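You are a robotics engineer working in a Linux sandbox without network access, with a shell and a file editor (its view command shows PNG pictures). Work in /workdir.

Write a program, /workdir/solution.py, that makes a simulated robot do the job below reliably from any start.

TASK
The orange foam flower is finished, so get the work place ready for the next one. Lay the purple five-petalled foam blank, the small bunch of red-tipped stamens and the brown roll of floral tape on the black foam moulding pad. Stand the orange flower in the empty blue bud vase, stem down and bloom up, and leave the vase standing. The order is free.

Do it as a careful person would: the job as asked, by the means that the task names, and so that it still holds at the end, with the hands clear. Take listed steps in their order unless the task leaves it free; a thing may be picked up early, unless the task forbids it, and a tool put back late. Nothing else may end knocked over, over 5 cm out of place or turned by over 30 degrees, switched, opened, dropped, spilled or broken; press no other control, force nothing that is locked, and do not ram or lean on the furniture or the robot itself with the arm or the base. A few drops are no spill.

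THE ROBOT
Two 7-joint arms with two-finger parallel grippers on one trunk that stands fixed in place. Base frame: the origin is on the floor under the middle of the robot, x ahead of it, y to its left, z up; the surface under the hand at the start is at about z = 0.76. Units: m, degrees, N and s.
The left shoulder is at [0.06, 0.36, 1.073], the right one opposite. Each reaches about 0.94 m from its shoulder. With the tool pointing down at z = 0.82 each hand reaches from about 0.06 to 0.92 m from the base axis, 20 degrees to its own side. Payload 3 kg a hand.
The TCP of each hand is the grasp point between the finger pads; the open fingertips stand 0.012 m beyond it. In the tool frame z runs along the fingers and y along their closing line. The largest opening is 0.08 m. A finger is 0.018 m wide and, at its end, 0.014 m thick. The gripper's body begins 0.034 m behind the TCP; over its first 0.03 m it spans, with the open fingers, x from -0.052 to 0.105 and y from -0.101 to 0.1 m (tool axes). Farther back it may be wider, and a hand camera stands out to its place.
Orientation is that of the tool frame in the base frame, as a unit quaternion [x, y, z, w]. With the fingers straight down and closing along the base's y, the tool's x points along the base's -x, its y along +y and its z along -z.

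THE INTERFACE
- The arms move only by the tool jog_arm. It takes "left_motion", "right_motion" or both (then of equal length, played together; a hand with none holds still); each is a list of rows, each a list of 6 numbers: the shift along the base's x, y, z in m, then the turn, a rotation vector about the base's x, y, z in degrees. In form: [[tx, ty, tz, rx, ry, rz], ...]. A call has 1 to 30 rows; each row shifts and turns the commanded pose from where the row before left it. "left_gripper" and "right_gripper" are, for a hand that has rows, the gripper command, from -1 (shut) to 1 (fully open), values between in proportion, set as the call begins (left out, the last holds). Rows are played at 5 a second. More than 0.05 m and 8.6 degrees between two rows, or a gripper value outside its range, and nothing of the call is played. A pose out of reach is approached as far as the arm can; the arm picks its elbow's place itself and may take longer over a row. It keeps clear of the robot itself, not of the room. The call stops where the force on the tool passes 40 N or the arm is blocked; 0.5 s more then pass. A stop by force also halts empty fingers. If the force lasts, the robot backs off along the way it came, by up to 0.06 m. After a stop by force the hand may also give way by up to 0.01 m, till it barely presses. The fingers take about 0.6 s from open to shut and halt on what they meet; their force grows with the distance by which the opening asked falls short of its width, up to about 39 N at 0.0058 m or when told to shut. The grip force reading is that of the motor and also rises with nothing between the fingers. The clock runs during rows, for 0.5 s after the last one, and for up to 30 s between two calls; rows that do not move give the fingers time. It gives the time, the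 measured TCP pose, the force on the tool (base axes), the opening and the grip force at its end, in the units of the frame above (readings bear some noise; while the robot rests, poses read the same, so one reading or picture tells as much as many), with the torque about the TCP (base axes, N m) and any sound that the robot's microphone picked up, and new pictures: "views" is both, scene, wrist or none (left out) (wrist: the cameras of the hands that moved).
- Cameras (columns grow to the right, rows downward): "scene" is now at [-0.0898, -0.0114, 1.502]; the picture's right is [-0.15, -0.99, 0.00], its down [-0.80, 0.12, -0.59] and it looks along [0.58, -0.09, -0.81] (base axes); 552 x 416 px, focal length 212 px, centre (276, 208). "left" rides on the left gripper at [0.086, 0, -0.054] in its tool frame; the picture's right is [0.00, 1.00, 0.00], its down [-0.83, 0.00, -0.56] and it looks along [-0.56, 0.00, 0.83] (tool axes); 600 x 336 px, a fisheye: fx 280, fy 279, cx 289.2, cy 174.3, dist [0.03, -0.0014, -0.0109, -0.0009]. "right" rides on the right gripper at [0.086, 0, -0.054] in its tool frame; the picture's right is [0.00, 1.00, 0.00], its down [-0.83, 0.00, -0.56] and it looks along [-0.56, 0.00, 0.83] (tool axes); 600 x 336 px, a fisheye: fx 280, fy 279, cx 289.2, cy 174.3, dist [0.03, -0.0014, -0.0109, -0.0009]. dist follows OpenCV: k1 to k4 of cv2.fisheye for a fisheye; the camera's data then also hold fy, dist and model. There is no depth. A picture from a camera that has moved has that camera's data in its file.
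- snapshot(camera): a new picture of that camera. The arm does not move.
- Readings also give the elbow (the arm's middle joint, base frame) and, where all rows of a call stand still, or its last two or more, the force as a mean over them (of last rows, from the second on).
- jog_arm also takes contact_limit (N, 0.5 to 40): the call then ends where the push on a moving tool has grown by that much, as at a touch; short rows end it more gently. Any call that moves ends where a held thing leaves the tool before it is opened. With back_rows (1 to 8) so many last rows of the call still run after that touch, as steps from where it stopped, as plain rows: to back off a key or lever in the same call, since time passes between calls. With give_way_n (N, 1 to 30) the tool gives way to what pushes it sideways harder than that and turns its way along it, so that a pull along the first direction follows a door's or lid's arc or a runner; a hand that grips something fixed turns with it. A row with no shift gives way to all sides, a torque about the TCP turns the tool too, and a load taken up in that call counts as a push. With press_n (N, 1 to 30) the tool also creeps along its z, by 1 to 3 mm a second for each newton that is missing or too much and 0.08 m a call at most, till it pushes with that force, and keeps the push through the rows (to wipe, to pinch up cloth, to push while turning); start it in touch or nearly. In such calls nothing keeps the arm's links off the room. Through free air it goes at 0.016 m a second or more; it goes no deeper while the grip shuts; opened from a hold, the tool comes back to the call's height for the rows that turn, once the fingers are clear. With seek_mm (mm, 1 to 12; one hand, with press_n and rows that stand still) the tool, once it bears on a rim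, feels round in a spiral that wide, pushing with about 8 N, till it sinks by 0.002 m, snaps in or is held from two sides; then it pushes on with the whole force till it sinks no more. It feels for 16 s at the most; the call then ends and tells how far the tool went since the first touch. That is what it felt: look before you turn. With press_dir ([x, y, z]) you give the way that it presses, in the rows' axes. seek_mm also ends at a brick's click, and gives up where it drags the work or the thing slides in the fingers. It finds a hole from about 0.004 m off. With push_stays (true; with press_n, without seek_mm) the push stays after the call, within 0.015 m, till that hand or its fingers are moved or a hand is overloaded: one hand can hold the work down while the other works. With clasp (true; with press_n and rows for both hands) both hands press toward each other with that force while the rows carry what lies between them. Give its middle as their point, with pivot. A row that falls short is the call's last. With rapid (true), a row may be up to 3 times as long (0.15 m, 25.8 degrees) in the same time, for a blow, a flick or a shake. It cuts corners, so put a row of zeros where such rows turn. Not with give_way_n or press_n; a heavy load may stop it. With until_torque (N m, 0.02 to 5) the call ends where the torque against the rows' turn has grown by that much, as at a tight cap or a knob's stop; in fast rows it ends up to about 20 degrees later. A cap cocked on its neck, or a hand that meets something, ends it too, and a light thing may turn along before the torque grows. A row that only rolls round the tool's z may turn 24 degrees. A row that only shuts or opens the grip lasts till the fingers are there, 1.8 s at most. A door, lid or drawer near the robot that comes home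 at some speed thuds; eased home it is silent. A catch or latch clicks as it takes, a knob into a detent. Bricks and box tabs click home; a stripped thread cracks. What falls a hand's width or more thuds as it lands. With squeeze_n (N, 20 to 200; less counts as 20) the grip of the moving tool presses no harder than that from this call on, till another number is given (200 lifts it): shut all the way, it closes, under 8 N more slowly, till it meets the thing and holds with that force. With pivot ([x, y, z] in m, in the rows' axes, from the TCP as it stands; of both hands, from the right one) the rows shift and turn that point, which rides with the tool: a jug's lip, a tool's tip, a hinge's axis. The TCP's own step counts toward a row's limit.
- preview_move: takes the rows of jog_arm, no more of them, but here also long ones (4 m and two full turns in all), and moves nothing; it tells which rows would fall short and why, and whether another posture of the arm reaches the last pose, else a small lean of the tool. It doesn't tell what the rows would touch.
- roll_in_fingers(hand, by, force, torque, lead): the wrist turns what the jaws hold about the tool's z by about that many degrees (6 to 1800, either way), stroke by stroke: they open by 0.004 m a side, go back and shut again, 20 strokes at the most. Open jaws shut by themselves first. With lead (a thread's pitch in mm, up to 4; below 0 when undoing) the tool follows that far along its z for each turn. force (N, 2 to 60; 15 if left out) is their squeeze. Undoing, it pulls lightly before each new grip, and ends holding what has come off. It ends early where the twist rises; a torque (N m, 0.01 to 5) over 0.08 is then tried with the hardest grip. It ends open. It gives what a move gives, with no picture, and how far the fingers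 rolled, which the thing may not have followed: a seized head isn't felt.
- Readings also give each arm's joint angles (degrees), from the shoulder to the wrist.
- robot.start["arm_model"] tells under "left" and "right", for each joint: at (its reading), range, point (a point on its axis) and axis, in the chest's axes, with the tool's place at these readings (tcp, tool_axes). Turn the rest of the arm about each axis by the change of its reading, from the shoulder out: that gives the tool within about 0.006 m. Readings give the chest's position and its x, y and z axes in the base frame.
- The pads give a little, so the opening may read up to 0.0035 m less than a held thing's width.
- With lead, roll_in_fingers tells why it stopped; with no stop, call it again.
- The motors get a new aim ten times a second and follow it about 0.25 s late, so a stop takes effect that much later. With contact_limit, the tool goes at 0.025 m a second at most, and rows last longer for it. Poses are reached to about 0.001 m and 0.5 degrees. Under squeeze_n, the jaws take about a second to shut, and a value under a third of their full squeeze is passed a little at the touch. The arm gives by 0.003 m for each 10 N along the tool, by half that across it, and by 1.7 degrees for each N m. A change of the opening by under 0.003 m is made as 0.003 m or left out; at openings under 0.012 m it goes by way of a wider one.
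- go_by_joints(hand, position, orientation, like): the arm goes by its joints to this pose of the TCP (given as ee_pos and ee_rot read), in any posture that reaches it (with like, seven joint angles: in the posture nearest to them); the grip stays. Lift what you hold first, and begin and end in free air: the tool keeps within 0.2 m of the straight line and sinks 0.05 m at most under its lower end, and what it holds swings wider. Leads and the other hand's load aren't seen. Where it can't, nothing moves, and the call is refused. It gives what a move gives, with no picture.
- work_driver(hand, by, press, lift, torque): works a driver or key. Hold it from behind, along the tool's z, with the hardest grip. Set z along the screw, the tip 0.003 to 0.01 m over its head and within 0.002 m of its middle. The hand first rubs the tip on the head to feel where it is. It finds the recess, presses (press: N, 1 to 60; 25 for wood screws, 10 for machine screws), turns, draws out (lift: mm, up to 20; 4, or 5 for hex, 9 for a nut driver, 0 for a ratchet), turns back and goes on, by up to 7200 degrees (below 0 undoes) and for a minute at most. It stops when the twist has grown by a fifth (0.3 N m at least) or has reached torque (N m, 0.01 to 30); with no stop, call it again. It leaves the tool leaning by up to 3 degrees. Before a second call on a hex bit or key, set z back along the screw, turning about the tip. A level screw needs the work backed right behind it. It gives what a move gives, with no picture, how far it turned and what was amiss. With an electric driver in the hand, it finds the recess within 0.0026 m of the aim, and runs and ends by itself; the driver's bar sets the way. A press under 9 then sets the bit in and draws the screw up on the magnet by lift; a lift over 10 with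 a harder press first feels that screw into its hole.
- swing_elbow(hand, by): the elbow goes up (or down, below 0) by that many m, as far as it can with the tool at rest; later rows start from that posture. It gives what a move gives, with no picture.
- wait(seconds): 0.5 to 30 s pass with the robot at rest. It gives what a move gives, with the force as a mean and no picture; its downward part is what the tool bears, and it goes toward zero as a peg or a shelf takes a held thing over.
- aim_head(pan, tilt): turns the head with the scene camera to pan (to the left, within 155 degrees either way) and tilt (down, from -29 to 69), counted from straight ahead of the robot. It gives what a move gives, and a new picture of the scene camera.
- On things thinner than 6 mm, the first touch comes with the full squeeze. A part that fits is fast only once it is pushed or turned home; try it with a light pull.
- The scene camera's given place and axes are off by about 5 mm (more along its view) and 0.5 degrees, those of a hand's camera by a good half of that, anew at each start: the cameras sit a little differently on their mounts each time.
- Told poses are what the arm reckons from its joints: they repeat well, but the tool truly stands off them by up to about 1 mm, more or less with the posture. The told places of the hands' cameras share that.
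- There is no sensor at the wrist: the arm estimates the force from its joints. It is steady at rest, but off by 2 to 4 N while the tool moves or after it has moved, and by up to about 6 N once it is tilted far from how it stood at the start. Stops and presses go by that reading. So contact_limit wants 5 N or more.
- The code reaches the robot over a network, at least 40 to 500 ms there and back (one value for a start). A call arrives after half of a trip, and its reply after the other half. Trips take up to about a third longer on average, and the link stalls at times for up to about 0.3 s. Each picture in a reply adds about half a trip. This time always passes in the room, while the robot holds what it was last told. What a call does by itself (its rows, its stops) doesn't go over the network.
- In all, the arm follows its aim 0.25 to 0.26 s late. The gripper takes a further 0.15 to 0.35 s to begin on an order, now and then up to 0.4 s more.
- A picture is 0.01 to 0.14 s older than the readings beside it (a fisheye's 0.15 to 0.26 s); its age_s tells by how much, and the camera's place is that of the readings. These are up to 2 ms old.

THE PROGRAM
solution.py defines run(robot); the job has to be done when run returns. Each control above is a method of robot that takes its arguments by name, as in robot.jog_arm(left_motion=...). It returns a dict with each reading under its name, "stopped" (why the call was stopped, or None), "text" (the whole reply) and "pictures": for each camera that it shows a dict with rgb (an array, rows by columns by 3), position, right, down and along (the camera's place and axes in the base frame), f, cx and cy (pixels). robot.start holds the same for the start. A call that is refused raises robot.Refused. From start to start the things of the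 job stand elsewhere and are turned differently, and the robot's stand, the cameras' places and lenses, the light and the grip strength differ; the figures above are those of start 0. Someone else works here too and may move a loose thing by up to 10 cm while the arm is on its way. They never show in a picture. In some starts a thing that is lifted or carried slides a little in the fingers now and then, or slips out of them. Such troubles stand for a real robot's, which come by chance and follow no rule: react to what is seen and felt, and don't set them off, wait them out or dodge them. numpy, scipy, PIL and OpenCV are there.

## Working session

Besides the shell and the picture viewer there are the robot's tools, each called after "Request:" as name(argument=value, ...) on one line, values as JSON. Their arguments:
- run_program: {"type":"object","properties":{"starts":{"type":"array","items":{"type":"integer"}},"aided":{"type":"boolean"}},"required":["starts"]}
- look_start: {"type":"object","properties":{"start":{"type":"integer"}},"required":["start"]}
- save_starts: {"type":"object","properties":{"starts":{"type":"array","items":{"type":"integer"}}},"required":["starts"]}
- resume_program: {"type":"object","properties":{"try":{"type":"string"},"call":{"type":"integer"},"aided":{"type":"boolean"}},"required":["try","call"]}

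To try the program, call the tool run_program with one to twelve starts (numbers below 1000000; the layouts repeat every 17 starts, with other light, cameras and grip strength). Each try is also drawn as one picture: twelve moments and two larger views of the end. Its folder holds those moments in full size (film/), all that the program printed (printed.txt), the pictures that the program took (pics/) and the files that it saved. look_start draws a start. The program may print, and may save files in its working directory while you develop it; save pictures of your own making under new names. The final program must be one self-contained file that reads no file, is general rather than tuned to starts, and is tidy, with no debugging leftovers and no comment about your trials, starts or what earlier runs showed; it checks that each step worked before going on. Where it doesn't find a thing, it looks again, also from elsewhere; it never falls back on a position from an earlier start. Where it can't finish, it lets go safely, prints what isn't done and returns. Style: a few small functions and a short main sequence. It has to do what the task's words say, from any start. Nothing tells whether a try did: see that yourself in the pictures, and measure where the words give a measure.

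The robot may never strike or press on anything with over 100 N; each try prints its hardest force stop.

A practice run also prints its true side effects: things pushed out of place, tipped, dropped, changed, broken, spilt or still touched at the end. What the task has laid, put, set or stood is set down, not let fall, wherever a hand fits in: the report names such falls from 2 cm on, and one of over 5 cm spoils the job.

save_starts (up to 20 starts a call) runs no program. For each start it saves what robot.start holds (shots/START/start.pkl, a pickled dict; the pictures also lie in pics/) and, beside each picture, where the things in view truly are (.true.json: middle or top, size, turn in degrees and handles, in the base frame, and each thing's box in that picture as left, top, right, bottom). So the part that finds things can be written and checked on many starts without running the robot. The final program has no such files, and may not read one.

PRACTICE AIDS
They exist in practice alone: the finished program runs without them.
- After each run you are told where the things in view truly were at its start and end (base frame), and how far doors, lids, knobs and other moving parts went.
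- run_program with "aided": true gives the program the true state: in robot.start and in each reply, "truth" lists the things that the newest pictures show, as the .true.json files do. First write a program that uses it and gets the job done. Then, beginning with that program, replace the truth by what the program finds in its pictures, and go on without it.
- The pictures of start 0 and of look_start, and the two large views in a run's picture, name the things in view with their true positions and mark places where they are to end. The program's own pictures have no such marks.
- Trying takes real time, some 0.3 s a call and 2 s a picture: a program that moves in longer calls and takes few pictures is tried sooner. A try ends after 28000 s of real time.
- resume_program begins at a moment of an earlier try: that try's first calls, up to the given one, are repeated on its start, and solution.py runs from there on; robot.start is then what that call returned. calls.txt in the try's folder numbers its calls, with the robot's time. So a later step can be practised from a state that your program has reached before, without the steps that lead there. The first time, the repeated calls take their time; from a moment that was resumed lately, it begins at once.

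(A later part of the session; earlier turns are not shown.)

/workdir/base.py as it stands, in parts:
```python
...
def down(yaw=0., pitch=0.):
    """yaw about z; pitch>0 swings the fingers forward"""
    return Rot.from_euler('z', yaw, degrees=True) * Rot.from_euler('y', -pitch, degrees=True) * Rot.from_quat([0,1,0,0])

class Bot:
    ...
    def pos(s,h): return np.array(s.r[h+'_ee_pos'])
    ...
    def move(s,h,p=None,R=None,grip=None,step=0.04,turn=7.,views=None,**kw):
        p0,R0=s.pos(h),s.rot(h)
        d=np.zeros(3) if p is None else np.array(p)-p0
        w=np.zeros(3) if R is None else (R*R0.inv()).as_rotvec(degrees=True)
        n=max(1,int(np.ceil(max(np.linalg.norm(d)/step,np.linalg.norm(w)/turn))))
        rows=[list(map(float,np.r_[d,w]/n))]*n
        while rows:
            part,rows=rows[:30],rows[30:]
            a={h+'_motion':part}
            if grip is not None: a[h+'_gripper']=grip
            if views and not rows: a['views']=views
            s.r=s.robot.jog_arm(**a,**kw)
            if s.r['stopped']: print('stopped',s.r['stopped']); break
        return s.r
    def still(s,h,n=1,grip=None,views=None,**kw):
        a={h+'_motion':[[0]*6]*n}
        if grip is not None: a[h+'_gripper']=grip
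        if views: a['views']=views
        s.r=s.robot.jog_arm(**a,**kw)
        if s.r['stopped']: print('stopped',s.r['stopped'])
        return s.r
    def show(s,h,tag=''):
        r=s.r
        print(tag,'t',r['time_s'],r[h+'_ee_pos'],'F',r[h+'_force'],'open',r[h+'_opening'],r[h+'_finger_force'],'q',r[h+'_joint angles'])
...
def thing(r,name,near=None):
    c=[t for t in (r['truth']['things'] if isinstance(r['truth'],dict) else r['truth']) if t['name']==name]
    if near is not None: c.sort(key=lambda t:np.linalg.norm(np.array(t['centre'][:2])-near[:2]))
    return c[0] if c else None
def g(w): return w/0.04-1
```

Request:
run_program(starts=[0,1,2,3,4,5], aided=true)

```text
start 0: the program ran to its end; ended at 50 s after 13 calls; force stops 0; side effects: none; picture: runs/003_start0/film.png
truly, at the start (base frame, m): floral tape roll middle [0.531, 0.019, 0.766], turned -12.0 degrees; moulding pad middle [0.757, -0.003, 0.766]; foam flower blank middle [0.55, -0.1, 0.76], its own corners [[0.526, -0.119, 0.76], [0.56, -0.128, 0.76], [0.58, -0.095, 0.76], [0.551, -0.071, 0.76]], 100% lying open; stamen bunch middle [0.464, -0.398, 0.763], turned -109.0 degrees; foam flower middle [0.578, 0.173, 0.775], turned -90.0 degrees; blue bud vase top [0.767, 0.143, 0.768], turned 98.0 degrees; foam flower blank middle [0.683, -0.155, 0.763], its own corners [[0.652, -0.156, 0.763], [0.674, -0.183, 0.763], [0.71, -0.169, 0.763], [0.702, -0.133, 0.763]], 100% lying open; iron middle [0.886, -0.236, 0.858], turned -63.0 degrees; sponge middle [0.705, -0.435, 0.776]; foam leaf middle [0.686, 0.36, 0.764], its own corners [[0.675, 0.383, 0.764], [0.671, 0.342, 0.764], [0.692, 0.337, 0.764], [0.705, 0.377, 0.764]], 100% lying open; foam leaf middle [0.685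, 0.462, 0.764], its own corners [[0.667, 0.48, 0.764], [0.677, 0.44, 0.764], [0.698, 0.442, 0.764], [0.697, 0.484, 0.764]], 100% lying open; blank tray middle [0.725, 0.41, 0.767], turned -90.0 degrees; cutting mat middle [0.825, -0.05, 0.761], turned -90.0 degrees; art brush middle [0.645, -0.52, 0.765], turned -88.0 degrees; foam flower blank middle [0.741, 0.04, 0.769], its own corners [[0.714, 0.052, 0.769], [0.722, 0.018, 0.769], [0.76, 0.016, 0.769], [0.768, 0.052, 0.769]], 100% lying open; bud vase middle [0.767, 0.143, 0.812], turned 98.0 degrees
truly, at the end (base frame, m): floral tape roll middle [0.531, 0.019, 0.766], turned -12.0 degrees; moulding pad middle [0.757, -0.003, 0.766]; foam flower blank middle [0.736, -0.044, 0.774], its own corners [[0.712, -0.054, 0.774], [0.746, -0.063, 0.772], [0.766, -0.041, 0.774], [0.735, -0.024, 0.769]], 77% lying open; stamen bunch middle [0.464, -0.398, 0.763], turned -109.0 degrees; foam flower middle [0.578, 0.173, 0.775], turned -90.0 degrees; blue bud vase top [0.767, 0.143, 0.768], turned 98.0 degrees; foam flower blank middle [0.741, 0.04, 0.769], its own corners [[0.713, 0.052, 0.769], [0.722, 0.018, 0.769], [0.76, 0.016, 0.769], [0.767, 0.053, 0.769]], 100% lying open; cutting mat middle [0.825, -0.05, 0.761], turned -90.0 degrees; foam flower blank middle [0.683, -0.155, 0.763], its own corners [[0.652, -0.156, 0.763], [0.674, -0.183, 0.763], [0.71, -0.169, 0.763], [0.702, -0.133, 0.763]], 100% lying open; loose tape end middle [0.867, 0.018, 0.773], its own corners [[0.885, -0.038, 0.763], [0.898, 0.004, 0.774], [0.898, 0.005, 0.763], [0.874, -0.041, 0.763]], 93% lying open; floral tape roll middle [0.868, 0.019, 0.768], turned -90.0 degrees; iron middle [0.886, -0.236, 0.858], turned -63.0 degrees; bud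 vase middle [0.767, 0.143, 0.812], turned 98.0 degrees; ball tool middle [0.945, -0.02, 0.768], turned -36.0 degrees; stamen bunch middle [0.884, 0.087, 0.766], turned -90.0 degrees; finished foam flower middle [0.873, 0.156, 0.773], turned -90.0 degrees
variant 0.03 0 5 0.035
stopped stopped in row 6 (right hand): the force on the tool changed by as much as was asked; the commanded pose now lies on the row's line, as far along as the tool got
lift [0.548, -0.1, 0.806] 0.818 0.54 0.0027 9.2 [0.5486, -0.1007, 0.8165]
stopped stopped in row 6 (right hand): the force on the tool changed by as much as was asked; the commanded pose now lies on the row's line, as far along as the tool got
open [0.736, -0.046, 0.772] 0.781 0.84 0.0345 0.1 [0.7359, -0.0493, 0.7803]
up [0.736, -0.044, 0.774] 0.784 0.77 0.0345 0.0 [0.7344, -0.0508, 0.8479]
later [0.736, -0.044, 0.774] 0.784 0.77 0.0345 0.0 [0.7344, -0.0508, 0.8478]

start 1: the program ran to its end; ended at 43 s after 12 calls; force stops 0; side effects: none; picture: runs/003_start1/film.png
truly, at the start (base frame, m): floral tape roll middle [0.414, -0.097, 0.766], turned 2.0 degrees; moulding pad middle [0.757, -0.053, 0.766]; foam flower blank middle [0.55, -0.15, 0.76], its own corners [[0.526, -0.169, 0.76], [0.56, -0.178, 0.76], [0.58, -0.145, 0.76], [0.551, -0.121, 0.76]], 100% lying open; stamen bunch middle [0.579, -0.005, 0.763], turned -137.0 degrees; foam flower middle [0.578, 0.123, 0.775], turned -90.0 degrees; blue bud vase top [0.716, 0.134, 0.768], turned -19.0 degrees; foam leaf middle [0.686, 0.31, 0.764], its own corners [[0.675, 0.333, 0.764], [0.671, 0.292, 0.764], [0.692, 0.287, 0.764], [0.705, 0.327, 0.764]], 100% lying open; iron middle [0.886, -0.286, 0.858], turned -63.0 degrees; bud vase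 middle [0.716, 0.134, 0.812], turned -19.0 degrees; foam flower blank middle [0.683, -0.205, 0.763], its own corners [[0.652, -0.206, 0.763], [0.674, -0.233, 0.763], [0.71, -0.219, 0.763], [0.702, -0.183, 0.763]], 100% lying open; foam leaf middle [0.685, 0.412, 0.764], its own corners [[0.667, 0.43, 0.764], [0.677, 0.39, 0.764], [0.698, 0.392, 0.764], [0.697, 0.434, 0.764]], 100% lying open; blank tray middle [0.725, 0.36, 0.767], turned -90.0 degrees; foam flower blank middle [0.741, -0.01, 0.769], its own corners [[0.714, 0.002, 0.769], [0.722, -0.032, 0.769], [0.76, -0.034, 0.769], [0.768, 0.002, 0.769]], 100% lying open; foam flower blank middle [0.761, 0.36, 0.764], its own corners [[0.731, 0.356, 0.764], [0.756, 0.331, 0.764], [0.789, 0.349, 0.764], [0.777, 0.384, 0.764]], 100% lying open; cutting mat middle [0.825, -0.1, 0.761], turned -90.0 degrees; foam flower blank middle [0.761, 0.434, 0.764], its own corners [[0.733, 0.446, 0.764], [0.741, 0.412, 0.764], [0.78, 0.41, 0.764], [0.787, 0.446, 0.764]], 100% lying open
truly, at the end (base frame, m): floral tape roll middle [0.414, -0.097, 0.766], turned 2.0 degrees; moulding pad middle [0.757, -0.053, 0.766]; foam flower blank middle [0.735, -0.1, 0.772], its own corners [[0.712, -0.115, 0.772], [0.742, -0.124, 0.775], [0.765, -0.096, 0.77], [0.732, -0.076, 0.773]], 97% lying open; stamen bunch middle [0.579, -0.005, 0.763], turned -137.0 degrees; foam flower middle [0.578, 0.123, 0.775], turned -90.0 degrees; blue bud vase top [0.716, 0.134, 0.768], turned -19.0 degrees; foam flower blank middle [0.741, -0.01, 0.769], its own corners [[0.714, 0.002, 0.769], [0.722, -0.032, 0.769], [0.76, -0.034, 0.769], [0.768, 0.002, 0.769]], 100% lying open; cutting mat middle [0.825, -0.1, 0.761], turned -90.0 degrees; foam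 flower blank middle [0.683, -0.205, 0.763], its own corners [[0.652, -0.206, 0.763], [0.674, -0.233, 0.763], [0.71, -0.219, 0.763], [0.702, -0.183, 0.763]], 100% lying open; loose tape end middle [0.867, -0.032, 0.773], its own corners [[0.885, -0.088, 0.763], [0.898, -0.046, 0.774], [0.897, -0.045, 0.763], [0.875, -0.091, 0.763]], 93% lying open; floral tape roll middle [0.868, -0.031, 0.768], turned -90.0 degrees; iron middle [0.886, -0.286, 0.858], turned -63.0 degrees; ball tool middle [0.945, -0.07, 0.768], turned -37.0 degrees; stamen bunch middle [0.884, 0.037, 0.766], turned -90.0 degrees; bud vase middle [0.716, 0.134, 0.812], turned -19.0 degrees; finished foam flower middle [0.873, 0.106, 0.773], turned -90.0 degrees
variant 0.016 0 0 0.03
stopped stopped in row 6 (right hand): the force on the tool changed by as much as was asked; the commanded pose now lies on the row's line, as far along as the tool got
lift [0.549, -0.15, 0.802] 0.812 0.69 0.0019 35.7 [0.5497, -0.1505, 0.8177]
open [0.735, -0.1, 0.771] 0.779 0.98 0.0301 0.1 [0.7353, -0.1007, 0.7825]
up [0.735, -0.1, 0.772] 0.779 0.97 0.0301 0.1 [0.7352, -0.1004, 0.8492]
later [0.735, -0.1, 0.772] 0.779 0.97 0.0301 0.1 [0.7352, -0.1003, 0.8491]

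start 2: the program ran to its end; ended at 40 s after 13 calls; force stops 0; side effects: none; picture: runs/003_start2/film.png
truly, at the start (base frame, m): floral tape roll middle [0.418, -0.013, 0.766], turned -34.0 degrees; moulding pad middle [0.707, 0.047, 0.766]; foam flower blank middle [0.5, -0.05, 0.76], its own corners [[0.476, -0.069, 0.76], [0.51, -0.078, 0.76], [0.53, -0.045, 0.76], [0.501, -0.021, 0.76]], 100% lying open; stamen bunch middle [0.463, -0.349, 0.763], turned 119.0 degrees; foam flower middle [0.528, 0.223, 0.775], turned -90.0 degrees; blue bud vase top [0.709, 0.28, 0.768], turned -75.0 degrees; foam flower blank middle [0.633, -0.105, 0.763], its own corners [[0.602, -0.106, 0.763], [0.624, -0.133, 0.763], [0.66, -0.119, 0.763], [0.652, -0.083, 0.763]], 100% lying open; iron middle [0.836, -0.186, 0.858], turned -63.0 degrees; foam leaf middle [0.636, 0.41, 0.764], its own corners [[0.625, 0.434, 0.764], [0.621, 0.392, 0.764], [0.642, 0.388, 0.764], [0.655, 0.427, 0.764]], 100% lying open; bud vase middle [0.709, 0.28, 0.812], turned -75.0 degrees; blank tray middle [0.675, 0.46, 0.767], turned -90.0 degrees; foam leaf middle [0.635, 0.512, 0.764], its own corners [[0.617, 0.53, 0.764], [0.627, 0.49, 0.764], [0.648, 0.493, 0.764], [0.647, 0.535, 0.764]], 100% lying open; foam flower blank middle [0.691, 0.09, 0.769], its own corners [[0.664, 0.102, 0.769], [0.672, 0.068, 0.769], [0.71, 0.066, 0.769], [0.718, 0.103, 0.769]], 100% lying open; cutting mat middle [0.775, 0.0, 0.761], turned -90.0 degrees; foam flower blank middle [0.711, 0.46, 0.764], its own corners [[0.681, 0.456, 0.764], [0.705, 0.431, 0.764], [0.739, 0.449, 0.764], [0.727, 0.484, 0.764]], 100% lying open; sponge middle [0.655, -0.385, 0.776]
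truly, at the end (base frame, m): floral tape roll middle [0.418, -0.013, 0.766], turned -34.0 degrees; moulding pad middle [0.707, 0.047, 0.766]; foam flower blank middle [0.685, 0.001, 0.771], its own corners [[0.663, -0.016, 0.773], [0.694, -0.023, 0.774], [0.716, 0.004, 0.77], [0.685, 0.028, 0.772]], 100% lying open; foam flower middle [0.528, 0.223, 0.775], turned -90.0 degrees; blue bud vase top [0.709, 0.28, 0.768], turned -75.0 degrees; foam flower blank middle [0.691, 0.09, 0.769], its own corners [[0.663, 0.102, 0.769], [0.672, 0.068, 0.769], [0.71, 0.066, 0.769], [0.718, 0.103, 0.769]], 100% lying open; cutting mat middle [0.775, 0.0, 0.761], turned -90.0 degrees; foam flower blank middle [0.633, -0.105, 0.763], its own corners [[0.602, -0.106, 0.763], [0.624, -0.133, 0.763], [0.66, -0.119, 0.763], [0.652, -0.083, 0.763]], 100% lying open; loose tape end middle [0.817, 0.068, 0.773], its own corners [[0.835, 0.012, 0.763], [0.848, 0.054, 0.774], [0.848, 0.055, 0.763], [0.824, 0.009, 0.763]], 93% lying open; floral tape roll middle [0.818, 0.069, 0.768], turned -90.0 degrees; iron middle [0.836, -0.186, 0.858], turned -63.0 degrees; ball tool middle [0.895, 0.031, 0.768], turned -33.0 degrees; stamen bunch middle [0.834, 0.137, 0.766], turned -90.0 degrees; finished foam flower middle [0.823, 0.206, 0.773], turned -90.0 degrees; mobile phone middle [0.923, 0.082, 0.766], turned -90.0 degrees; bud vase middle [0.709, 0.28, 0.812], turned -75.0 degrees
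variant 0.016 0 5 0.02
stopped stopped in row 6 (right hand): the force on the tool changed by as much as was asked; the commanded pose now lies on the row's line, as far along as the tool got
lift [0.5, -0.052, 0.799] 0.811 0.61 0.0019 23.6 [0.5001, -0.0506, 0.8169]
stopped stopped in row 5 (right hand): the force on the tool changed by as much as was asked; the commanded pose now lies on the row's line, as far along as the tool got
open [0.686, 0.001, 0.77] 0.775 1.0 0.0196 0.0 [0.6853, 0.0003, 0.7822]
up [0.685, 0.001, 0.771] 0.776 1.0 0.02 0.1 [0.6848, 0.0005, 0.8497]
later [0.685, 0.001, 0.771] 0.776 1.0 0.02 0.0 [0.6849, 0.0006, 0.8494]

start 3: the program ran to its end; ended at 42 s after 13 calls; force stops 0; side effects: none; picture: runs/003_start3/film.png
truly, at the start (base frame, m): floral tape roll middle [0.457, -0.109, 0.766], turned -67.0 degrees; moulding pad middle [0.757, -0.103, 0.766]; foam flower blank middle [0.55, -0.2, 0.76], its own corners [[0.526, -0.219, 0.76], [0.56, -0.228, 0.76], [0.58, -0.195, 0.76], [0.551, -0.171, 0.76]], 100% lying open; stamen bunch middle [0.545, -0.425, 0.763], turned -161.0 degrees; foam flower middle [0.578, 0.073, 0.775], turned -90.0 degrees; blue bud vase top [0.719, 0.032, 0.768], turned 177.0 degrees; foam flower blank middle [0.683, -0.255, 0.763], its own corners [[0.652, -0.256, 0.763], [0.674, -0.283, 0.763], [0.71, -0.269, 0.763], [0.702, -0.233, 0.763]], 100% lying open; foam leaf middle [0.686, 0.26, 0.764], its own corners [[0.675, 0.283, 0.764], [0.671, 0.242, 0.764], [0.692, 0.237, 0.764], [0.705, 0.277, 0.764]], 100% lying open; bud vase middle [0.719, 0.032, 0.812], turned 177.0 degrees; foam flower blank middle [0.741, -0.06, 0.769], its own corners [[0.714, -0.048, 0.769], [0.722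, -0.082, 0.769], [0.76, -0.084, 0.769], [0.768, -0.048, 0.769]], 100% lying open; iron middle [0.886, -0.336, 0.858], turned -63.0 degrees; blank tray middle [0.725, 0.31, 0.767], turned -90.0 degrees; foam leaf middle [0.685, 0.362, 0.764], its own corners [[0.667, 0.38, 0.764], [0.677, 0.34, 0.764], [0.698, 0.342, 0.764], [0.697, 0.384, 0.764]], 100% lying open; cutting mat middle [0.825, -0.15, 0.761], turned -90.0 degrees; foam flower blank middle [0.761, 0.31, 0.764], its own corners [[0.731, 0.306, 0.764], [0.755, 0.281, 0.764], [0.789, 0.299, 0.764], [0.777, 0.334, 0.764]], 100% lying open; sponge middle [0.705, -0.535, 0.776]
truly, at the end (base frame, m): floral tape roll middle [0.457, -0.109, 0.766], turned -67.0 degrees; moulding pad middle [0.757, -0.103, 0.766]; foam flower blank middle [0.736, -0.15, 0.772], its own corners [[0.712, -0.165, 0.771], [0.746, -0.175, 0.77], [0.766, -0.146, 0.77], [0.737, -0.123, 0.773]], 100% lying open; stamen bunch middle [0.545, -0.425, 0.763], turned -161.0 degrees; foam flower middle [0.578, 0.073, 0.775], turned -90.0 degrees; blue bud vase top [0.719, 0.032, 0.768], turned 177.0 degrees; foam flower blank middle [0.741, -0.06, 0.769], its own corners [[0.713, -0.048, 0.769], [0.722, -0.082, 0.769], [0.761, -0.083, 0.769], [0.767, -0.046, 0.769]], 100% lying open; cutting mat middle [0.825, -0.15, 0.761], turned -90.0 degrees; foam flower blank middle [0.683, -0.255, 0.763], its own corners [[0.652, -0.256, 0.763], [0.674, -0.283, 0.763], [0.71, -0.269, 0.763], [0.702, -0.233, 0.763]], 100% lying open; loose tape end middle [0.867, -0.082, 0.773], its own corners [[0.885, -0.138, 0.763], [0.898, -0.096, 0.774], [0.897, -0.095, 0.763], [0.874, -0.141, 0.763]], 93% lying open; floral tape roll middle [0.868, -0.081,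 0.768], turned -90.0 degrees; iron middle [0.886, -0.336, 0.858], turned -63.0 degrees; bud vase middle [0.719, 0.032, 0.812], turned 177.0 degrees; ball tool middle [0.945, -0.12, 0.768], turned -39.0 degrees; stamen bunch middle [0.884, -0.013, 0.766], turned -90.0 degrees; finished foam flower middle [0.873, 0.056, 0.773], turned -90.0 degrees
variant 0.03 0.012 5 0.03
stopped stopped in row 6 (right hand): the force on the tool changed by as much as was asked; the commanded pose now lies on the row's line, as far along as the tool got
lift [0.549, -0.201, 0.805] 0.815 0.76 0.0122 0.1 [0.5487, -0.2005, 0.8171]
stopped stopped in row 6 (right hand): the force on the tool changed by as much as was asked; the commanded pose now lies on the row's line, as far along as the tool got
open [0.737, -0.149, 0.77] 0.774 1.0 0.03 0.1 [0.7359, -0.1497, 0.7812]
up [0.736, -0.15, 0.772] 0.778 1.0 0.0302 0.1 [0.7347, -0.1496, 0.8479]
later [0.736, -0.15, 0.772] 0.778 1.0 0.0302 0.0 [0.7348, -0.1496, 0.8478]

start 4: the program ran to its end; ended at 45 s after 13 calls; force stops 0; side effects: none; picture: runs/003_start4/film.png
truly, at the start (base frame, m): floral tape roll middle [0.356, -0.071, 0.766], turned -94.0 degrees; moulding pad middle [0.707, -0.003, 0.766]; foam flower blank middle [0.5, -0.1, 0.76], its own corners [[0.476, -0.119, 0.76], [0.51, -0.128, 0.76], [0.53, -0.095, 0.76], [0.501, -0.071, 0.76]], 100% lying open; stamen bunch middle [0.438, -0.01, 0.763], turned 30.0 degrees; foam flower middle [0.528, 0.173, 0.775], turned -90.0 degrees; blue bud vase top [0.712, 0.166, 0.768], turned 135.0 degrees; iron middle [0.836, -0.236, 0.858], turned -63.0 degrees; foam flower blank middle [0.633, -0.155, 0.763], its own corners [[0.602, -0.156, 0.763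], [0.624, -0.183, 0.763], [0.66, -0.169, 0.763], [0.652, -0.133, 0.763]], 100% lying open; cutting mat middle [0.775, -0.05, 0.761], turned -90.0 degrees; foam leaf middle [0.635, 0.462, 0.764], its own corners [[0.617, 0.48, 0.764], [0.627, 0.44, 0.764], [0.648, 0.442, 0.764], [0.647, 0.484, 0.764]], 100% lying open; foam leaf middle [0.636, 0.36, 0.764], its own corners [[0.625, 0.383, 0.764], [0.621, 0.342, 0.764], [0.642, 0.337, 0.764], [0.655, 0.377, 0.764]], 100% lying open; foam flower blank middle [0.691, 0.04, 0.769], its own corners [[0.664, 0.052, 0.769], [0.672, 0.018, 0.769], [0.71, 0.016, 0.769], [0.718, 0.052, 0.769]], 100% lying open; blank tray middle [0.675, 0.41, 0.767], turned -90.0 degrees; loose tape end middle [0.817, 0.018, 0.773], its own corners [[0.835, -0.038, 0.763], [0.848, 0.004, 0.774], [0.848, 0.005, 0.763], [0.825, -0.041, 0.763]], 93% lying open; foam flower blank middle [0.711, 0.41, 0.764], its own corners [[0.681, 0.406, 0.764], [0.706, 0.381, 0.764], [0.739, 0.399, 0.764], [0.727, 0.434, 0.764]], 100% lying open; floral tape roll middle [0.818, 0.019, 0.768], turned -90.0 degrees
truly, at the end (base frame, m): floral tape roll middle [0.356, -0.071, 0.766], turned -94.0 degrees; moulding pad middle [0.707, -0.003, 0.766]; foam flower blank middle [0.5, -0.101, 0.76], its own corners [[0.476, -0.119, 0.76], [0.51, -0.128, 0.76], [0.53, -0.096, 0.76], [0.501, -0.071, 0.76]], 100% lying open; stamen bunch middle [0.438, -0.01, 0.763], turned 30.0 degrees; foam flower middle [0.528, 0.173, 0.775], turned -90.0 degrees; blue bud vase top [0.712, 0.166, 0.768], turned 135.0 degrees; foam flower blank middle [0.692, 0.039, 0.769], its own corners [[0.664, 0.051, 0.769], [0.672, 0.017, 0.769], [0.711, 0.016, 0.769], [0.718, 0.053, 0.769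]], 100% lying open; cutting mat middle [0.775, -0.05, 0.761], turned -90.0 degrees; foam flower blank middle [0.633, -0.155, 0.763], its own corners [[0.602, -0.156, 0.763], [0.624, -0.183, 0.763], [0.66, -0.169, 0.763], [0.652, -0.133, 0.763]], 100% lying open; loose tape end middle [0.817, 0.018, 0.773], its own corners [[0.835, -0.038, 0.763], [0.848, 0.004, 0.774], [0.848, 0.005, 0.763], [0.824, -0.041, 0.763]], 93% lying open; floral tape roll middle [0.818, 0.019, 0.768], turned -90.0 degrees; iron middle [0.836, -0.236, 0.858], turned -63.0 degrees; bud vase middle [0.712, 0.166, 0.812], turned 135.0 degrees; ball tool middle [0.895, -0.02, 0.768], turned -35.0 degrees; stamen bunch middle [0.834, 0.087, 0.766], turned -90.0 degrees; finished foam flower middle [0.823, 0.156, 0.773], turned -90.0 degrees
variant 0.01 0 5 0.015
stopped stopped in row 6 (right hand): the force on the tool changed by as much as was asked; the commanded pose now lies on the row's line, as far along as the tool got
lift [0.5, -0.101, 0.76] 0.76 1.0 0.0009 0.0 [0.4993, -0.101, 0.8197]
stopped stopped in row 6 (right hand): the force on the tool changed by as much as was asked; the commanded pose now lies on the row's line, as far along as the tool got
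open [0.692, 0.04, 0.769] 0.769 1.0 0.0146 0.1 [0.6849, -0.0495, 0.7806]
up [0.692, 0.039, 0.769] 0.769 1.0 0.0149 0.0 [0.6841, -0.0507, 0.848]
later [0.692, 0.039, 0.769] 0.769 1.0 0.0149 0.0 [0.6843, -0.0506, 0.8482]

start 5: the program ran to its end; ended at 46 s after 12 calls; force stops 0; side effects: none; picture: runs/003_start5/film.png
truly, at the start (base frame, m): floral tape roll middle [0.407, 0.017, 0.766], turned 156.0 degrees; moulding pad middle [0.757, -0.103, 0.766]; foam flower blank middle [0.55, -0.2, 0.76], its own corners [[0.526, -0.219, 0.76], [0.56, -0.228, 0.76], [0.58, -0.195, 0.76], [0.551, -0.171, 0.76]], 100% lying open; stamen bunch middle [0.553, -0.506, 0.763], turned 125.0 degrees; foam flower middle [0.578, 0.073, 0.775], turned -90.0 degrees; blue bud vase top [0.739, 0.057, 0.768], turned -61.0 degrees; foam flower blank middle [0.683, -0.255, 0.763], its own corners [[0.652, -0.256, 0.763], [0.674, -0.283, 0.763], [0.71, -0.269, 0.763], [0.702, -0.233, 0.763]], 100% lying open; foam leaf middle [0.686, 0.26, 0.764], its own corners [[0.675, 0.283, 0.764], [0.671, 0.242, 0.764], [0.692, 0.237, 0.764], [0.705, 0.277, 0.764]], 100% lying open; bud vase middle [0.739, 0.057, 0.812], turned -61.0 degrees; foam leaf middle [0.685, 0.362, 0.764], its own corners [[0.667, 0.38, 0.764], [0.677, 0.34, 0.764], [0.698, 0.342, 0.764], [0.697, 0.384, 0.764]], 100% lying open; blank tray middle [0.725, 0.31, 0.767], turned -90.0 degrees; foam flower blank middle [0.741, -0.06, 0.769], its own corners [[0.714, -0.048, 0.769], [0.722, -0.082, 0.769], [0.76, -0.084, 0.769], [0.768, -0.048, 0.769]], 100% lying open; iron middle [0.886, -0.336, 0.858], turned -63.0 degrees; foam flower blank middle [0.761, 0.31, 0.764], its own corners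 [[0.731, 0.306, 0.764], [0.755, 0.281, 0.764], [0.789, 0.299, 0.764], [0.777, 0.334, 0.764]], 100% lying open; cutting mat middle [0.825, -0.15, 0.761], turned -90.0 degrees; sponge middle [0.705, -0.535, 0.776]
truly, at the end (base frame, m): floral tape roll middle [0.407, 0.017, 0.766], turned 156.0 degrees; moulding pad middle [0.757, -0.103, 0.766]; foam flower blank middle [0.735, -0.153, 0.773], its own corners [[0.711, -0.166, 0.772], [0.744, -0.176, 0.769], [0.765, -0.148, 0.771], [0.734, -0.13, 0.769]], 92% lying open; stamen bunch middle [0.553, -0.506, 0.763], turned 125.0 degrees; foam flower middle [0.578, 0.073, 0.775], turned -90.0 degrees; blue bud vase top [0.739, 0.057, 0.768], turned -61.0 degrees; foam flower blank middle [0.741, -0.06, 0.769], its own corners [[0.714, -0.048, 0.769], [0.722, -0.082, 0.769], [0.76, -0.084, 0.769], [0.768, -0.048, 0.769]], 100% lying open; cutting mat middle [0.825, -0.15, 0.761], turned -90.0 degrees; foam flower blank middle [0.683, -0.255, 0.763], its own corners [[0.652, -0.256, 0.763], [0.674, -0.283, 0.763], [0.71, -0.269, 0.763], [0.702, -0.233, 0.763]], 100% lying open; loose tape end middle [0.867, -0.082, 0.773], its own corners [[0.885, -0.138, 0.763], [0.898, -0.096, 0.774], [0.897, -0.095, 0.763], [0.875, -0.141, 0.763]], 93% lying open; floral tape roll middle [0.868, -0.081, 0.768], turned -90.0 degrees; iron middle [0.886, -0.336, 0.858], turned -63.0 degrees; bud vase middle [0.739, 0.057, 0.812], turned -61.0 degrees; ball tool middle [0.945, -0.12, 0.768], turned -37.0 degrees; stamen bunch middle [0.884, -0.013, 0.766], turned -90.0 degrees; finished foam flower middle [0.873, 0.056, 0.773], turned -90.0 degrees
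variant 0.022 0.006 0 0.03
stopped stopped in row 6 (right hand): the force on the tool changed by as much as was asked; the commanded pose now lies on the row's line, as far along as the tool got
lift [0.549, -0.201, 0.804] 0.813 0.72 0.0061 0.1 [0.5494, -0.2006, 0.8167]
open [0.735, -0.153, 0.772] 0.78 0.95 0.0302 0.1 [0.7349, -0.1496, 0.7827]
up [0.735, -0.153, 0.773] 0.782 0.92 0.0302 0.1 [0.7355, -0.15, 0.8498]
later [0.735, -0.153, 0.773] 0.782 0.92 0.0302 0.1 [0.7356, -0.15, 0.8496]
```

```bash
cd /workdir; cat > crop.py <<'E'
import sys,cv2,numpy as np
out=sys.argv[1]; cols=int(sys.argv[2]); x0,y0,x1,y1=map(int,sys.argv[3].split(',')); sc=float(sys.argv[4]); ims=[]
for f in sys.argv[5:]:
    im=cv2.imread(f)[::-1,::-1][y0:y1,x0:x1]; im=cv2.resize(im,None,fx=sc,fy=sc,interpolation=cv2.INTER_CUBIC)
    t=f.split('/')[1][-8:]+' '+f.split('/')[-1][:5]
    cv2.putText(im,t,(3,im.shape[0]-4),0,0.4,(0,0,0),3);cv2.putText(im,t,(3,im.shape[0]-4),0,0.4,(255,255,255),1); ims.append(im)
while len(ims)%cols: ims.append(np.zeros_like(ims[0]))
cv2.imwrite(out,np.vstack([np.hstack(ims[i:i+cols]) for i in range(0,len(ims),cols)]))
E
python3 crop.py v/m.png 6 200,10,420,260 1 $(for s in 0 1 2 3 4 5; do ls runs/003_start$s/pics/*right.png | grep -v 000_ | head -3; done)
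```

```text
(no output)
```

View /workdir/v/m.png

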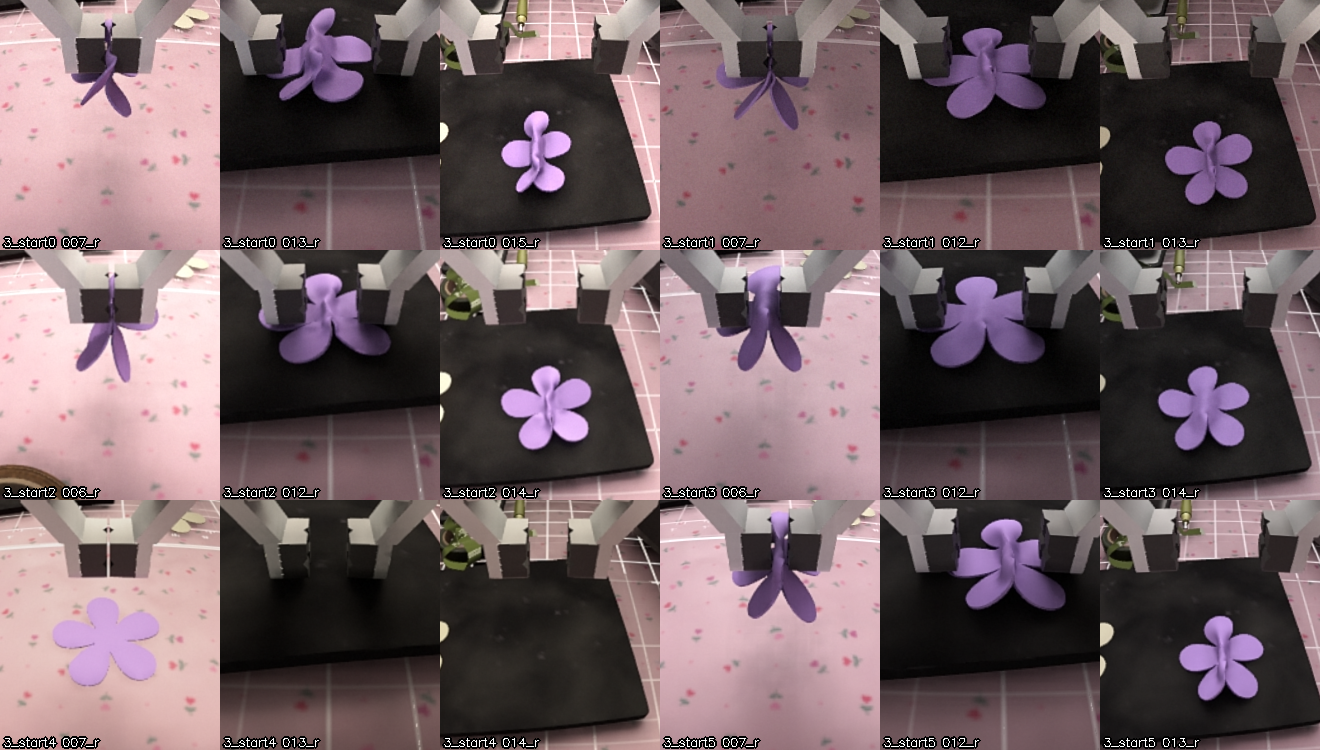

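```bash
cd /workdir; sed -i "s/if s.r\['stopped'\]: print('stopped',s.r\['stopped'\]); break/if s.r['stopped']:\n                if 'contact_limit' not in kw: print('stopped',s.r['stopped'])\n                break/" base.py; cat > exp.py <<'E'
def run(robot):
    b=Bot(robot); h='right'
    pad=np.array(thing(b.r,'moulding pad')['centre'])
    bl=np.array(thing(b.r,'foam flower blank',pad+[-0.207,-0.097,0])['centre'])
    home=bl.copy()
    def st(tag,near):
        t=thing(b.r,'foam flower blank',near); print(tag,t['centre'],t['top_z'],t['lies_open'],b.r[h+'_opening'],b.r[h+'_ee_pos'],b.r['time_s']); return np.array(t['centre'])
    for o0,o1 in [(0.04,0.028),(0.03,0.021),(0.036,0.022),(0.03,0.018),(0.03,0.015)]:
        print('variant',o0,o1)
        b.move(h,[bl[0],bl[1],0.78],down(),grip=g(o0))
        b.move(h,[bl[0],bl[1],0.765],down(),contact_limit=5,step=0.003)
        b.still(h,3,press_n=5)
        b.still(h,6,grip=g(o1),press_n=5)
        b.move(h,[bl[0],bl[1],0.82],step=0.01)
        b.move(h,[bl[0]+0.1,bl[1]-0.1,0.9],down(40))
        b.move(h,[home[0],home[1],0.82],down(),views='wrist'); c=st('carried',bl)
        if c[2]>0.78:
            b.move(h,[home[0],home[1],0.78])
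            b.move(h,[home[0],home[1],0.765],contact_limit=5,step=0.003)
            b.still(h,3,press_n=5)
            b.still(h,5,grip=g(o0+0.002),press_n=5)
            b.move(h,[home[0],home[1],0.82],views='wrist',step=0.01); c=st('up',home)
        bl=c
E
cat base.py exp.py > solution.py
```

```text
(no output)
```

Request:
run_program(starts=[6], aided=true)

```text
start 6: the program ran to its end; ended at 71 s after 35 calls; force stops 0; side effects: none; picture: runs/004_start6/film.png
truly, at the start (base frame, m): floral tape roll middle [0.495, -0.213, 0.766], turned 146.0 degrees; moulding pad middle [0.807, -0.153, 0.766]; foam flower blank middle [0.6, -0.25, 0.76], its own corners [[0.576, -0.269, 0.76], [0.61, -0.278, 0.76], [0.63, -0.245, 0.76], [0.601, -0.221, 0.76]], 100% lying open; stamen bunch middle [0.535, -0.509, 0.763], turned 122.0 degrees; foam flower middle [0.628, 0.023, 0.775], turned -90.0 degrees; blue bud vase top [0.825, 0.048, 0.768], turned -49.0 degrees; foam leaf middle [0.736, 0.21, 0.764], its own corners [[0.725, 0.234, 0.764], [0.721, 0.192, 0.764], [0.742, 0.188, 0.764], [0.755, 0.227, 0.764]], 100% lying open; foam flower blank middle [0.733, -0.305, 0.763], its own corners [[0.702, -0.306, 0.763], [0.724, -0.333, 0.763], [0.76, -0.319, 0.763], [0.752, -0.283, 0.763]], 100% lying open; foam leaf middle [0.735, 0.312, 0.764], its own corners [[0.717, 0.33, 0.764], [0.727, 0.29, 0.764], [0.748, 0.293, 0.764], [0.747, 0.335, 0.764]], 100% lying open; blank tray middle [0.775, 0.26, 0.767], turned -90.0 degrees; bud vase middle [0.825, 0.048, 0.812], turned -49.0 degrees; foam flower blank middle [0.811, 0.26, 0.764], its own corners [[0.781, 0.256, 0.764], [0.805, 0.231, 0.764], [0.839, 0.249, 0.764], [0.827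, 0.284, 0.764]], 100% lying open
truly, at the end (base frame, m): floral tape roll middle [0.495, -0.213, 0.766], turned 146.0 degrees; moulding pad middle [0.807, -0.153, 0.766]; foam flower blank middle [0.593, -0.26, 0.766], its own corners [[0.571, -0.277, 0.762], [0.604, -0.28, 0.769], [0.622, -0.253, 0.769], [0.595, -0.24, 0.763]], 91% lying open; stamen bunch middle [0.535, -0.509, 0.763], turned 122.0 degrees; foam flower middle [0.628, 0.023, 0.775], turned -90.0 degrees; blue bud vase top [0.825, 0.048, 0.768], turned -49.0 degrees; foam flower blank middle [0.733, -0.305, 0.763], its own corners [[0.702, -0.306, 0.763], [0.724, -0.333, 0.763], [0.76, -0.319, 0.763], [0.752, -0.283, 0.763]], 100% lying open; foam flower blank middle [0.791, -0.11, 0.769], its own corners [[0.764, -0.098, 0.769], [0.772, -0.132, 0.769], [0.81, -0.134, 0.769], [0.818, -0.097, 0.769]], 100% lying open; cutting mat middle [0.875, -0.2, 0.761], turned -90.0 degrees; iron middle [0.936, -0.386, 0.858], turned -63.0 degrees; loose tape end middle [0.917, -0.132, 0.773], its own corners [[0.935, -0.188, 0.763], [0.948, -0.146, 0.774], [0.948, -0.145, 0.763], [0.925, -0.191, 0.763]], 93% lying open; floral tape roll middle [0.918, -0.131, 0.768], turned -90.0 degrees; sponge middle [0.755, -0.585, 0.776]; bud vase middle [0.825, 0.048, 0.812], turned -49.0 degrees; foam leaf middle [0.736, 0.21, 0.764], its own corners [[0.725, 0.234, 0.764], [0.721, 0.192, 0.764], [0.742, 0.188, 0.764], [0.755, 0.227, 0.764]], 100% lying open; finished foam flower middle [0.923, 0.006, 0.773], turned -90.0 degrees
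variant 0.04 0.028
carried [0.599, -0.252, 0.765] 0.77 1.0 0.027 [0.6, -0.2509, 0.8195] 14.6
variant 0.03 0.021
carried [0.598, -0.253, 0.764] 0.769 1.0 0.02 [0.5999, -0.2486, 0.8191] 28.6
variant 0.036 0.022
carried [0.596, -0.256, 0.764] 0.771 1.0 0.021 [0.6005, -0.2496, 0.8204] 42.5
variant 0.03 0.018
carried [0.596, -0.258, 0.765] 0.772 0.99 0.0173 [0.6, -0.2498, 0.8201] 56.5
variant 0.03 0.015
carried [0.593, -0.26, 0.766] 0.773 0.91 0.0132 [0.6001, -0.2496, 0.8203] 70.2
```

```bash
cd /workdir; cat >> base.py <<'E'
def fk(model,q):
    pts=[np.array(p) for p in model['point']]+[np.array(model['tcp'])]; ax=[np.array(a) for a in model['axis']]
    for i in range(7):
        R=Rot.from_rotvec(ax[i]/np.linalg.norm(ax[i])*np.radians(q[i]-model['at'][i]))
        for j in range(i+1,8): pts[j]=pts[i]+R.apply(pts[j]-pts[i])
        for j in range(i+1,7): ax[j]=R.apply(ax[j])
    return np.array(pts)+[0,0,1.073]
def look_from(b,h,target,az,elev,dist,**kw):
    d=np.array([np.cos(np.radians(az))*np.cos(np.radians(elev)),np.sin(np.radians(az))*np.cos(np.radians(elev)),-np.sin(np.radians(elev))])
    R=down(az,56-elev); p=np.array(target)-dist*d-R.apply([0.086,0,-0.054])
    b.move(h,p,R,views='wrist',**kw)
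E
cat > exp.py <<'E'
def run(robot):
    b=Bot(robot); h='left'
    M=robot.start['arm_model']
    def info(tag,h='left'):
        b.show(h,tag); print('   wrist',fk(M[h],b.r[h+'_joint angles'])[4])
    fl=np.array(thing(b.r,'foam flower')['centre']); va=np.array(thing(b.r,'blue bud vase')['top']); mouth=va+[0,0,0.094]
    pad=np.array(thing(b.r,'moulding pad')['centre']); tape=np.array(thing(b.r,'floral tape roll',pad-[.3,0,0])['centre']); s=thing(b.r,'stamen bunch',pad-[.3,.1,0])
    ax=np.array([np.cos(np.radians(8)),0,np.sin(np.radians(8))]); end=fl-0.087*ax; gp=end+0.125*ax
    b.move('right',[0.45,-0.3,1.05])
    b.move(h,gp+[0,0,0.12],down(),views='wrist',grip=g(0.04))
    b.move(h,gp+[0,0,0.04],down(),views='wrist')
    b.move(h,gp+[0,0,0.003],down(),contact_limit=6); info('down')
    b.still(h,1,grip=-1,views='wrist'); info('shut')
    b.move(h,gp+[-0.03,0,0.06],views='wrist',step=0.02); info('lift')
    R=down(-45,82)
    b.move(h,mouth+[-0.07,0.07,0.15],R,views='both'); info('up')
    b.move(h,mouth+[0,0,0.14]+R.apply([0,0,-0.003]),R); info('over')
    look_from(b,'right',mouth+[0,0,0.02],60,35,0.27); info('obs1','right'); print(thing(b.r,'foam flower'))
    look_from(b,'right',mouth+[0,0,0.02],10,35,0.27); info('obs2','right')
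    look_from(b,'right',mouth+[0,0,0.02],45,35,0.27)
    b.move(h,b.pos(h)-[0,0,0.107],contact_limit=6); info('in')
    b.still('right',1,views='both'); print(thing(b.r,'foam flower'))
    b.still(h,3,grip=g(0.05))
    b.move(h,b.pos(h)+R.apply([0,0,-0.08]),step=0.02); info('back')
    b.still('right',1,views='both'); print(thing(b.r,'foam flower'))
    b.move(h,[0.45,0.35,1.05],down()); info('home')
    h='right'
    b.move(h,[0.45,-0.2,1.0],down())
    # tape
    R=down(90); gp=tape-[0.029,0,0]
    b.move(h,gp+[0,0,0.1],R,grip=g(0.03),views='wrist')
    b.move(h,[gp[0],gp[1],0.775],R,contact_limit=6); b.still(h,1,grip=-1,views='wrist'); info('tape',h)
    b.move(h,gp+[0,0,0.06]); p=pad+[0.034-0.029,-0.055,0]; R=down(-90)
    R=down(90)
    b.move(h,p+[-0.05,0.05,0.06],R,views='wrist')
    b.move(h,gp+[0,0,0.06]);b.move(h,[gp[0],gp[1],0.775],R,contact_limit=6);b.still(h,3,grip=g(0.03)); b.move(h,gp+[0,0,0.1])
    # stamens
    c=np.array(s['centre']); yaw=s['yaw']+90; yaw=(yaw+90)%180-90; R=down(yaw)
    b.move(h,c+[0,0,0.1],R,grip=g(0.03),views='wrist')
    b.move(h,[c[0],c[1],0.785]); b.move(h,[c[0],c[1],0.765],contact_limit=5,step=0.003); info('touch',h)
    b.move(h,b.pos(h)+[0,0,0.001]); b.still(h,1,grip=-1,views='wrist'); info('stamen',h)
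    b.move(h,c+[0,0,0.06],views='wrist'); info('lift',h); print(thing(b.r,'stamen bunch',c))
E
cat base.py exp.py > solution.py
```

```text
(no output)
```

Request:
run_program(starts=[0], aided=true)

```text
start 0: the program ran to its end; ended at 83 s after 33 calls; force stops 1, the hardest at 40 N; side effects: none; picture: runs/005_start0/film.png
truly, at the start (base frame, m): floral tape roll middle [0.531, 0.019, 0.766], turned -12.0 degrees; moulding pad middle [0.757, -0.003, 0.766]; foam flower blank middle [0.55, -0.1, 0.76], its own corners [[0.526, -0.119, 0.76], [0.56, -0.128, 0.76], [0.58, -0.095, 0.76], [0.551, -0.071, 0.76]], 100% lying open; stamen bunch middle [0.464, -0.398, 0.763], turned -109.0 degrees; foam flower middle [0.578, 0.173, 0.775], turned -90.0 degrees; blue bud vase top [0.767, 0.143, 0.768], turned 98.0 degrees; foam flower blank middle [0.683, -0.155, 0.763], its own corners [[0.652, -0.156, 0.763], [0.674, -0.183, 0.763], [0.71, -0.169, 0.763], [0.702, -0.133, 0.763]], 100% lying open; iron middle [0.886, -0.236, 0.858], turned -63.0 degrees; sponge middle [0.705, -0.435, 0.776]; foam leaf middle [0.686, 0.36, 0.764], its own corners [[0.675, 0.383, 0.764], [0.671, 0.342, 0.764], [0.692, 0.337, 0.764], [0.705, 0.377, 0.764]], 100% lying open; foam leaf middle [0.685, 0.462, 0.764], its own corners [[0.667, 0.48, 0.764], [0.677, 0.44, 0.764], [0.698, 0.442, 0.764], [0.697, 0.484, 0.764]], 100% lying open; blank tray middle [0.725, 0.41, 0.767], turned -90.0 degrees; cutting mat middle [0.825, -0.05, 0.761], turned -90.0 degrees; art brush middle [0.645, -0.52, 0.765], turned -88.0 degrees; foam flower blank middle [0.741, 0.04, 0.769], its own corners [[0.714, 0.052, 0.769], [0.722, 0.018, 0.769], [0.76, 0.016, 0.769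], [0.768, 0.052, 0.769]], 100% lying open; bud vase middle [0.767, 0.143, 0.812], turned 98.0 degrees
truly, at the end (base frame, m): floral tape roll middle [0.53, 0.02, 0.766], turned -12.0 degrees; moulding pad middle [0.757, -0.003, 0.766]; foam flower blank middle [0.55, -0.1, 0.76], its own corners [[0.526, -0.119, 0.76], [0.56, -0.128, 0.76], [0.58, -0.095, 0.76], [0.551, -0.071, 0.76]], 100% lying open; stamen bunch middle [0.467, -0.399, 0.763], turned -109.0 degrees; foam flower middle [0.761, 0.139, 0.853], turned -112.0 degrees; blue bud vase top [0.767, 0.143, 0.768], turned 98.0 degrees; art brush middle [0.645, -0.52, 0.765], turned -88.0 degrees; sponge middle [0.705, -0.435, 0.776]; index card middle [0.705, -0.575, 0.761], turned -93.0 degrees; foam flower blank middle [0.683, -0.155, 0.763], its own corners [[0.652, -0.156, 0.763], [0.674, -0.183, 0.763], [0.71, -0.169, 0.763], [0.702, -0.133, 0.763]], 100% lying open; foam leaf middle [0.686, 0.36, 0.764], its own corners [[0.675, 0.383, 0.764], [0.671, 0.342, 0.764], [0.692, 0.337, 0.764], [0.705, 0.377, 0.764]], 100% lying open; foam leaf middle [0.685, 0.462, 0.764], its own corners [[0.667, 0.48, 0.764], [0.677, 0.44, 0.764], [0.698, 0.442, 0.764], [0.697, 0.484, 0.764]], 100% lying open; blank tray middle [0.725, 0.41, 0.767], turned -90.0 degrees; foam flower blank middle [0.761, 0.41, 0.764], its own corners [[0.731, 0.406, 0.764], [0.756, 0.381, 0.764], [0.789, 0.399, 0.764], [0.777, 0.434, 0.764]], 100% lying open; tumbler middle [0.775, -0.695, 0.806], turned -90.0 degrees; ramekin middle [0.685, -0.77, 0.783], turned -90.0 degrees
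.5, 0.8] open 0.0012 38.9 q [11.1, 34.0, 7.0, 118.2, -8.4, 28.0, 24.3]
   wrist [0.5343 0.2099 0.9896]
lift t 12.0 [0.5861, 0.1732, 0.84] F [2.1, 1.2, -0.4] open 0.0015 38.9 q [10.5, 23.2, 8.7, 125.7, -6.7, 31.2, 24.2]
   wrist [0.5047 0.2096 1.0468]
up t 16.7 [0.6966, 0.2123, 1.0125] F [1.6, 1.0, 0.3] open 0.0015 39.6 q [-58.6, 66.7, 65.4, 126.3, -49.4, -28.7, -28.3]
   wrist [0.5142 0.3348 0.9658]
over t 18.8 [0.7643, 0.1435, 1.0014] F [1.1, -1.3, 2.6] open 0.0015 38.4 q [-42.7, 71.9, 63.5, 109.4, -44.8, -25.9, -29.9]
   wrist [0.5806 0.2656 0.9555]
obs1 t 22.1 [0.7062, 0.0376, 1.0166] F [-0.2, 0.7, -0.4] open 0.0801 0.0 q [18.5, 32.2, 14.2, 87.8, 4.5, 42.7, -33.4]
   wrist [ 0.593  -0.0618  1.1834]
{'name': 'foam flower', 'centre': [0.767, 0.143, 0.963], 'size': [0.054, 0.048, 0.174], 'yaw': -115.0, 'tilt': 0, 'foot_top_z': [0.876, 1.05]}
obs2 t 25.0 [0.654, 0.1068, 1.0238] F [1.0, -31.6, 9.3] open 0.0759 0.0 q [45.0, 30.5, -6.3, 88.4, -10.9, 43.3, 38.1]
   wrist [0.5239 0.0319 1.1915]
in t 33.9 [0.765, 0.1451, 0.8952] F [2.1, 0.3, 1.6] open 0.0015 38.9 q [-40.6, 87.0, 59.8, 101.7, -55.2, -26.8, -32.8]
   wrist [0.5786 0.2636 0.8509]
{'name': 'foam flower', 'centre': [0.767, 0.144, 0.857], 'size': [0.054, 0.048, 0.174], 'yaw': -114.0, 'tilt': 0, 'foot_top_z': [0.77, 0.944]}
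back t 39.4 [0.7092, 0.2014, 0.9063] F [2.0, 0.8, 2.1] open 0.0498 0.1 q [-52.4, 81.3, 58.0, 117.3, -55.8, -30.3, -34.4]
   wrist [0.5213 0.3175 0.8634]
{'name': 'foam flower', 'centre': [0.761, 0.139, 0.853], 'size': [0.054, 0.048, 0.174], 'yaw': -112.0, 'tilt': 14, 'foot_top_z': [0.76, 0.946]}
home t 44.8 [0.45, 0.3492, 1.0499] F [0.0, -0.2, 1.1] open 0.0498 0.0 q [-134.1, 35.3, 138.4, 147.6, -25.4, 62.6, 22.5]
   wrist [0.3682 0.3835 1.257 ]
tape t 57.7 [0.5018, 0.0189, 0.7748] F [0.4, 0.9, -1.7] open 0.0081 39.2 q [32.7, 34.7, 7.3, 118.6, -9.3, 27.2, -42.8]
   wrist [ 0.4416 -0.0456  0.982 ]
touch t 78.5 [0.4653, -0.3991, 0.7723] F [-0.8, -0.7, -1.1] open 0.03 0.0 q [7.0, 19.1, -8.6, 152.2, 17.5, 9.3, 0.5]
   wrist [ 0.3812 -0.3709  0.9787]
stamen t 81.3 [0.4654, -0.3987, 0.7744] F [0.3, 0.4, 1.6] open 0.0 30.5 q [7.3, 18.6, -8.9, 152.3, 17.4, 9.5, 0.7]
   wrist [ 0.3814 -0.3709  0.9813]
lift t 82.9 [0.4631, -0.3981, 0.8211] F [0.7, -0.4, -2.7] open 0.0 30.1 q [13.2, 9.1, -16.6, 154.9, 8.9, 16.5, 7.1]
   wrist [ 0.3763 -0.3797  1.0276]
{'name': 'stamen bunch', 'centre': [0.467, -0.399, 0.763], 'size': [0.029, 0.064, 0.006], 'yaw': -109.0, 'tilt': 2, 'foot_top_z': [0.759, 0.767]}
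```

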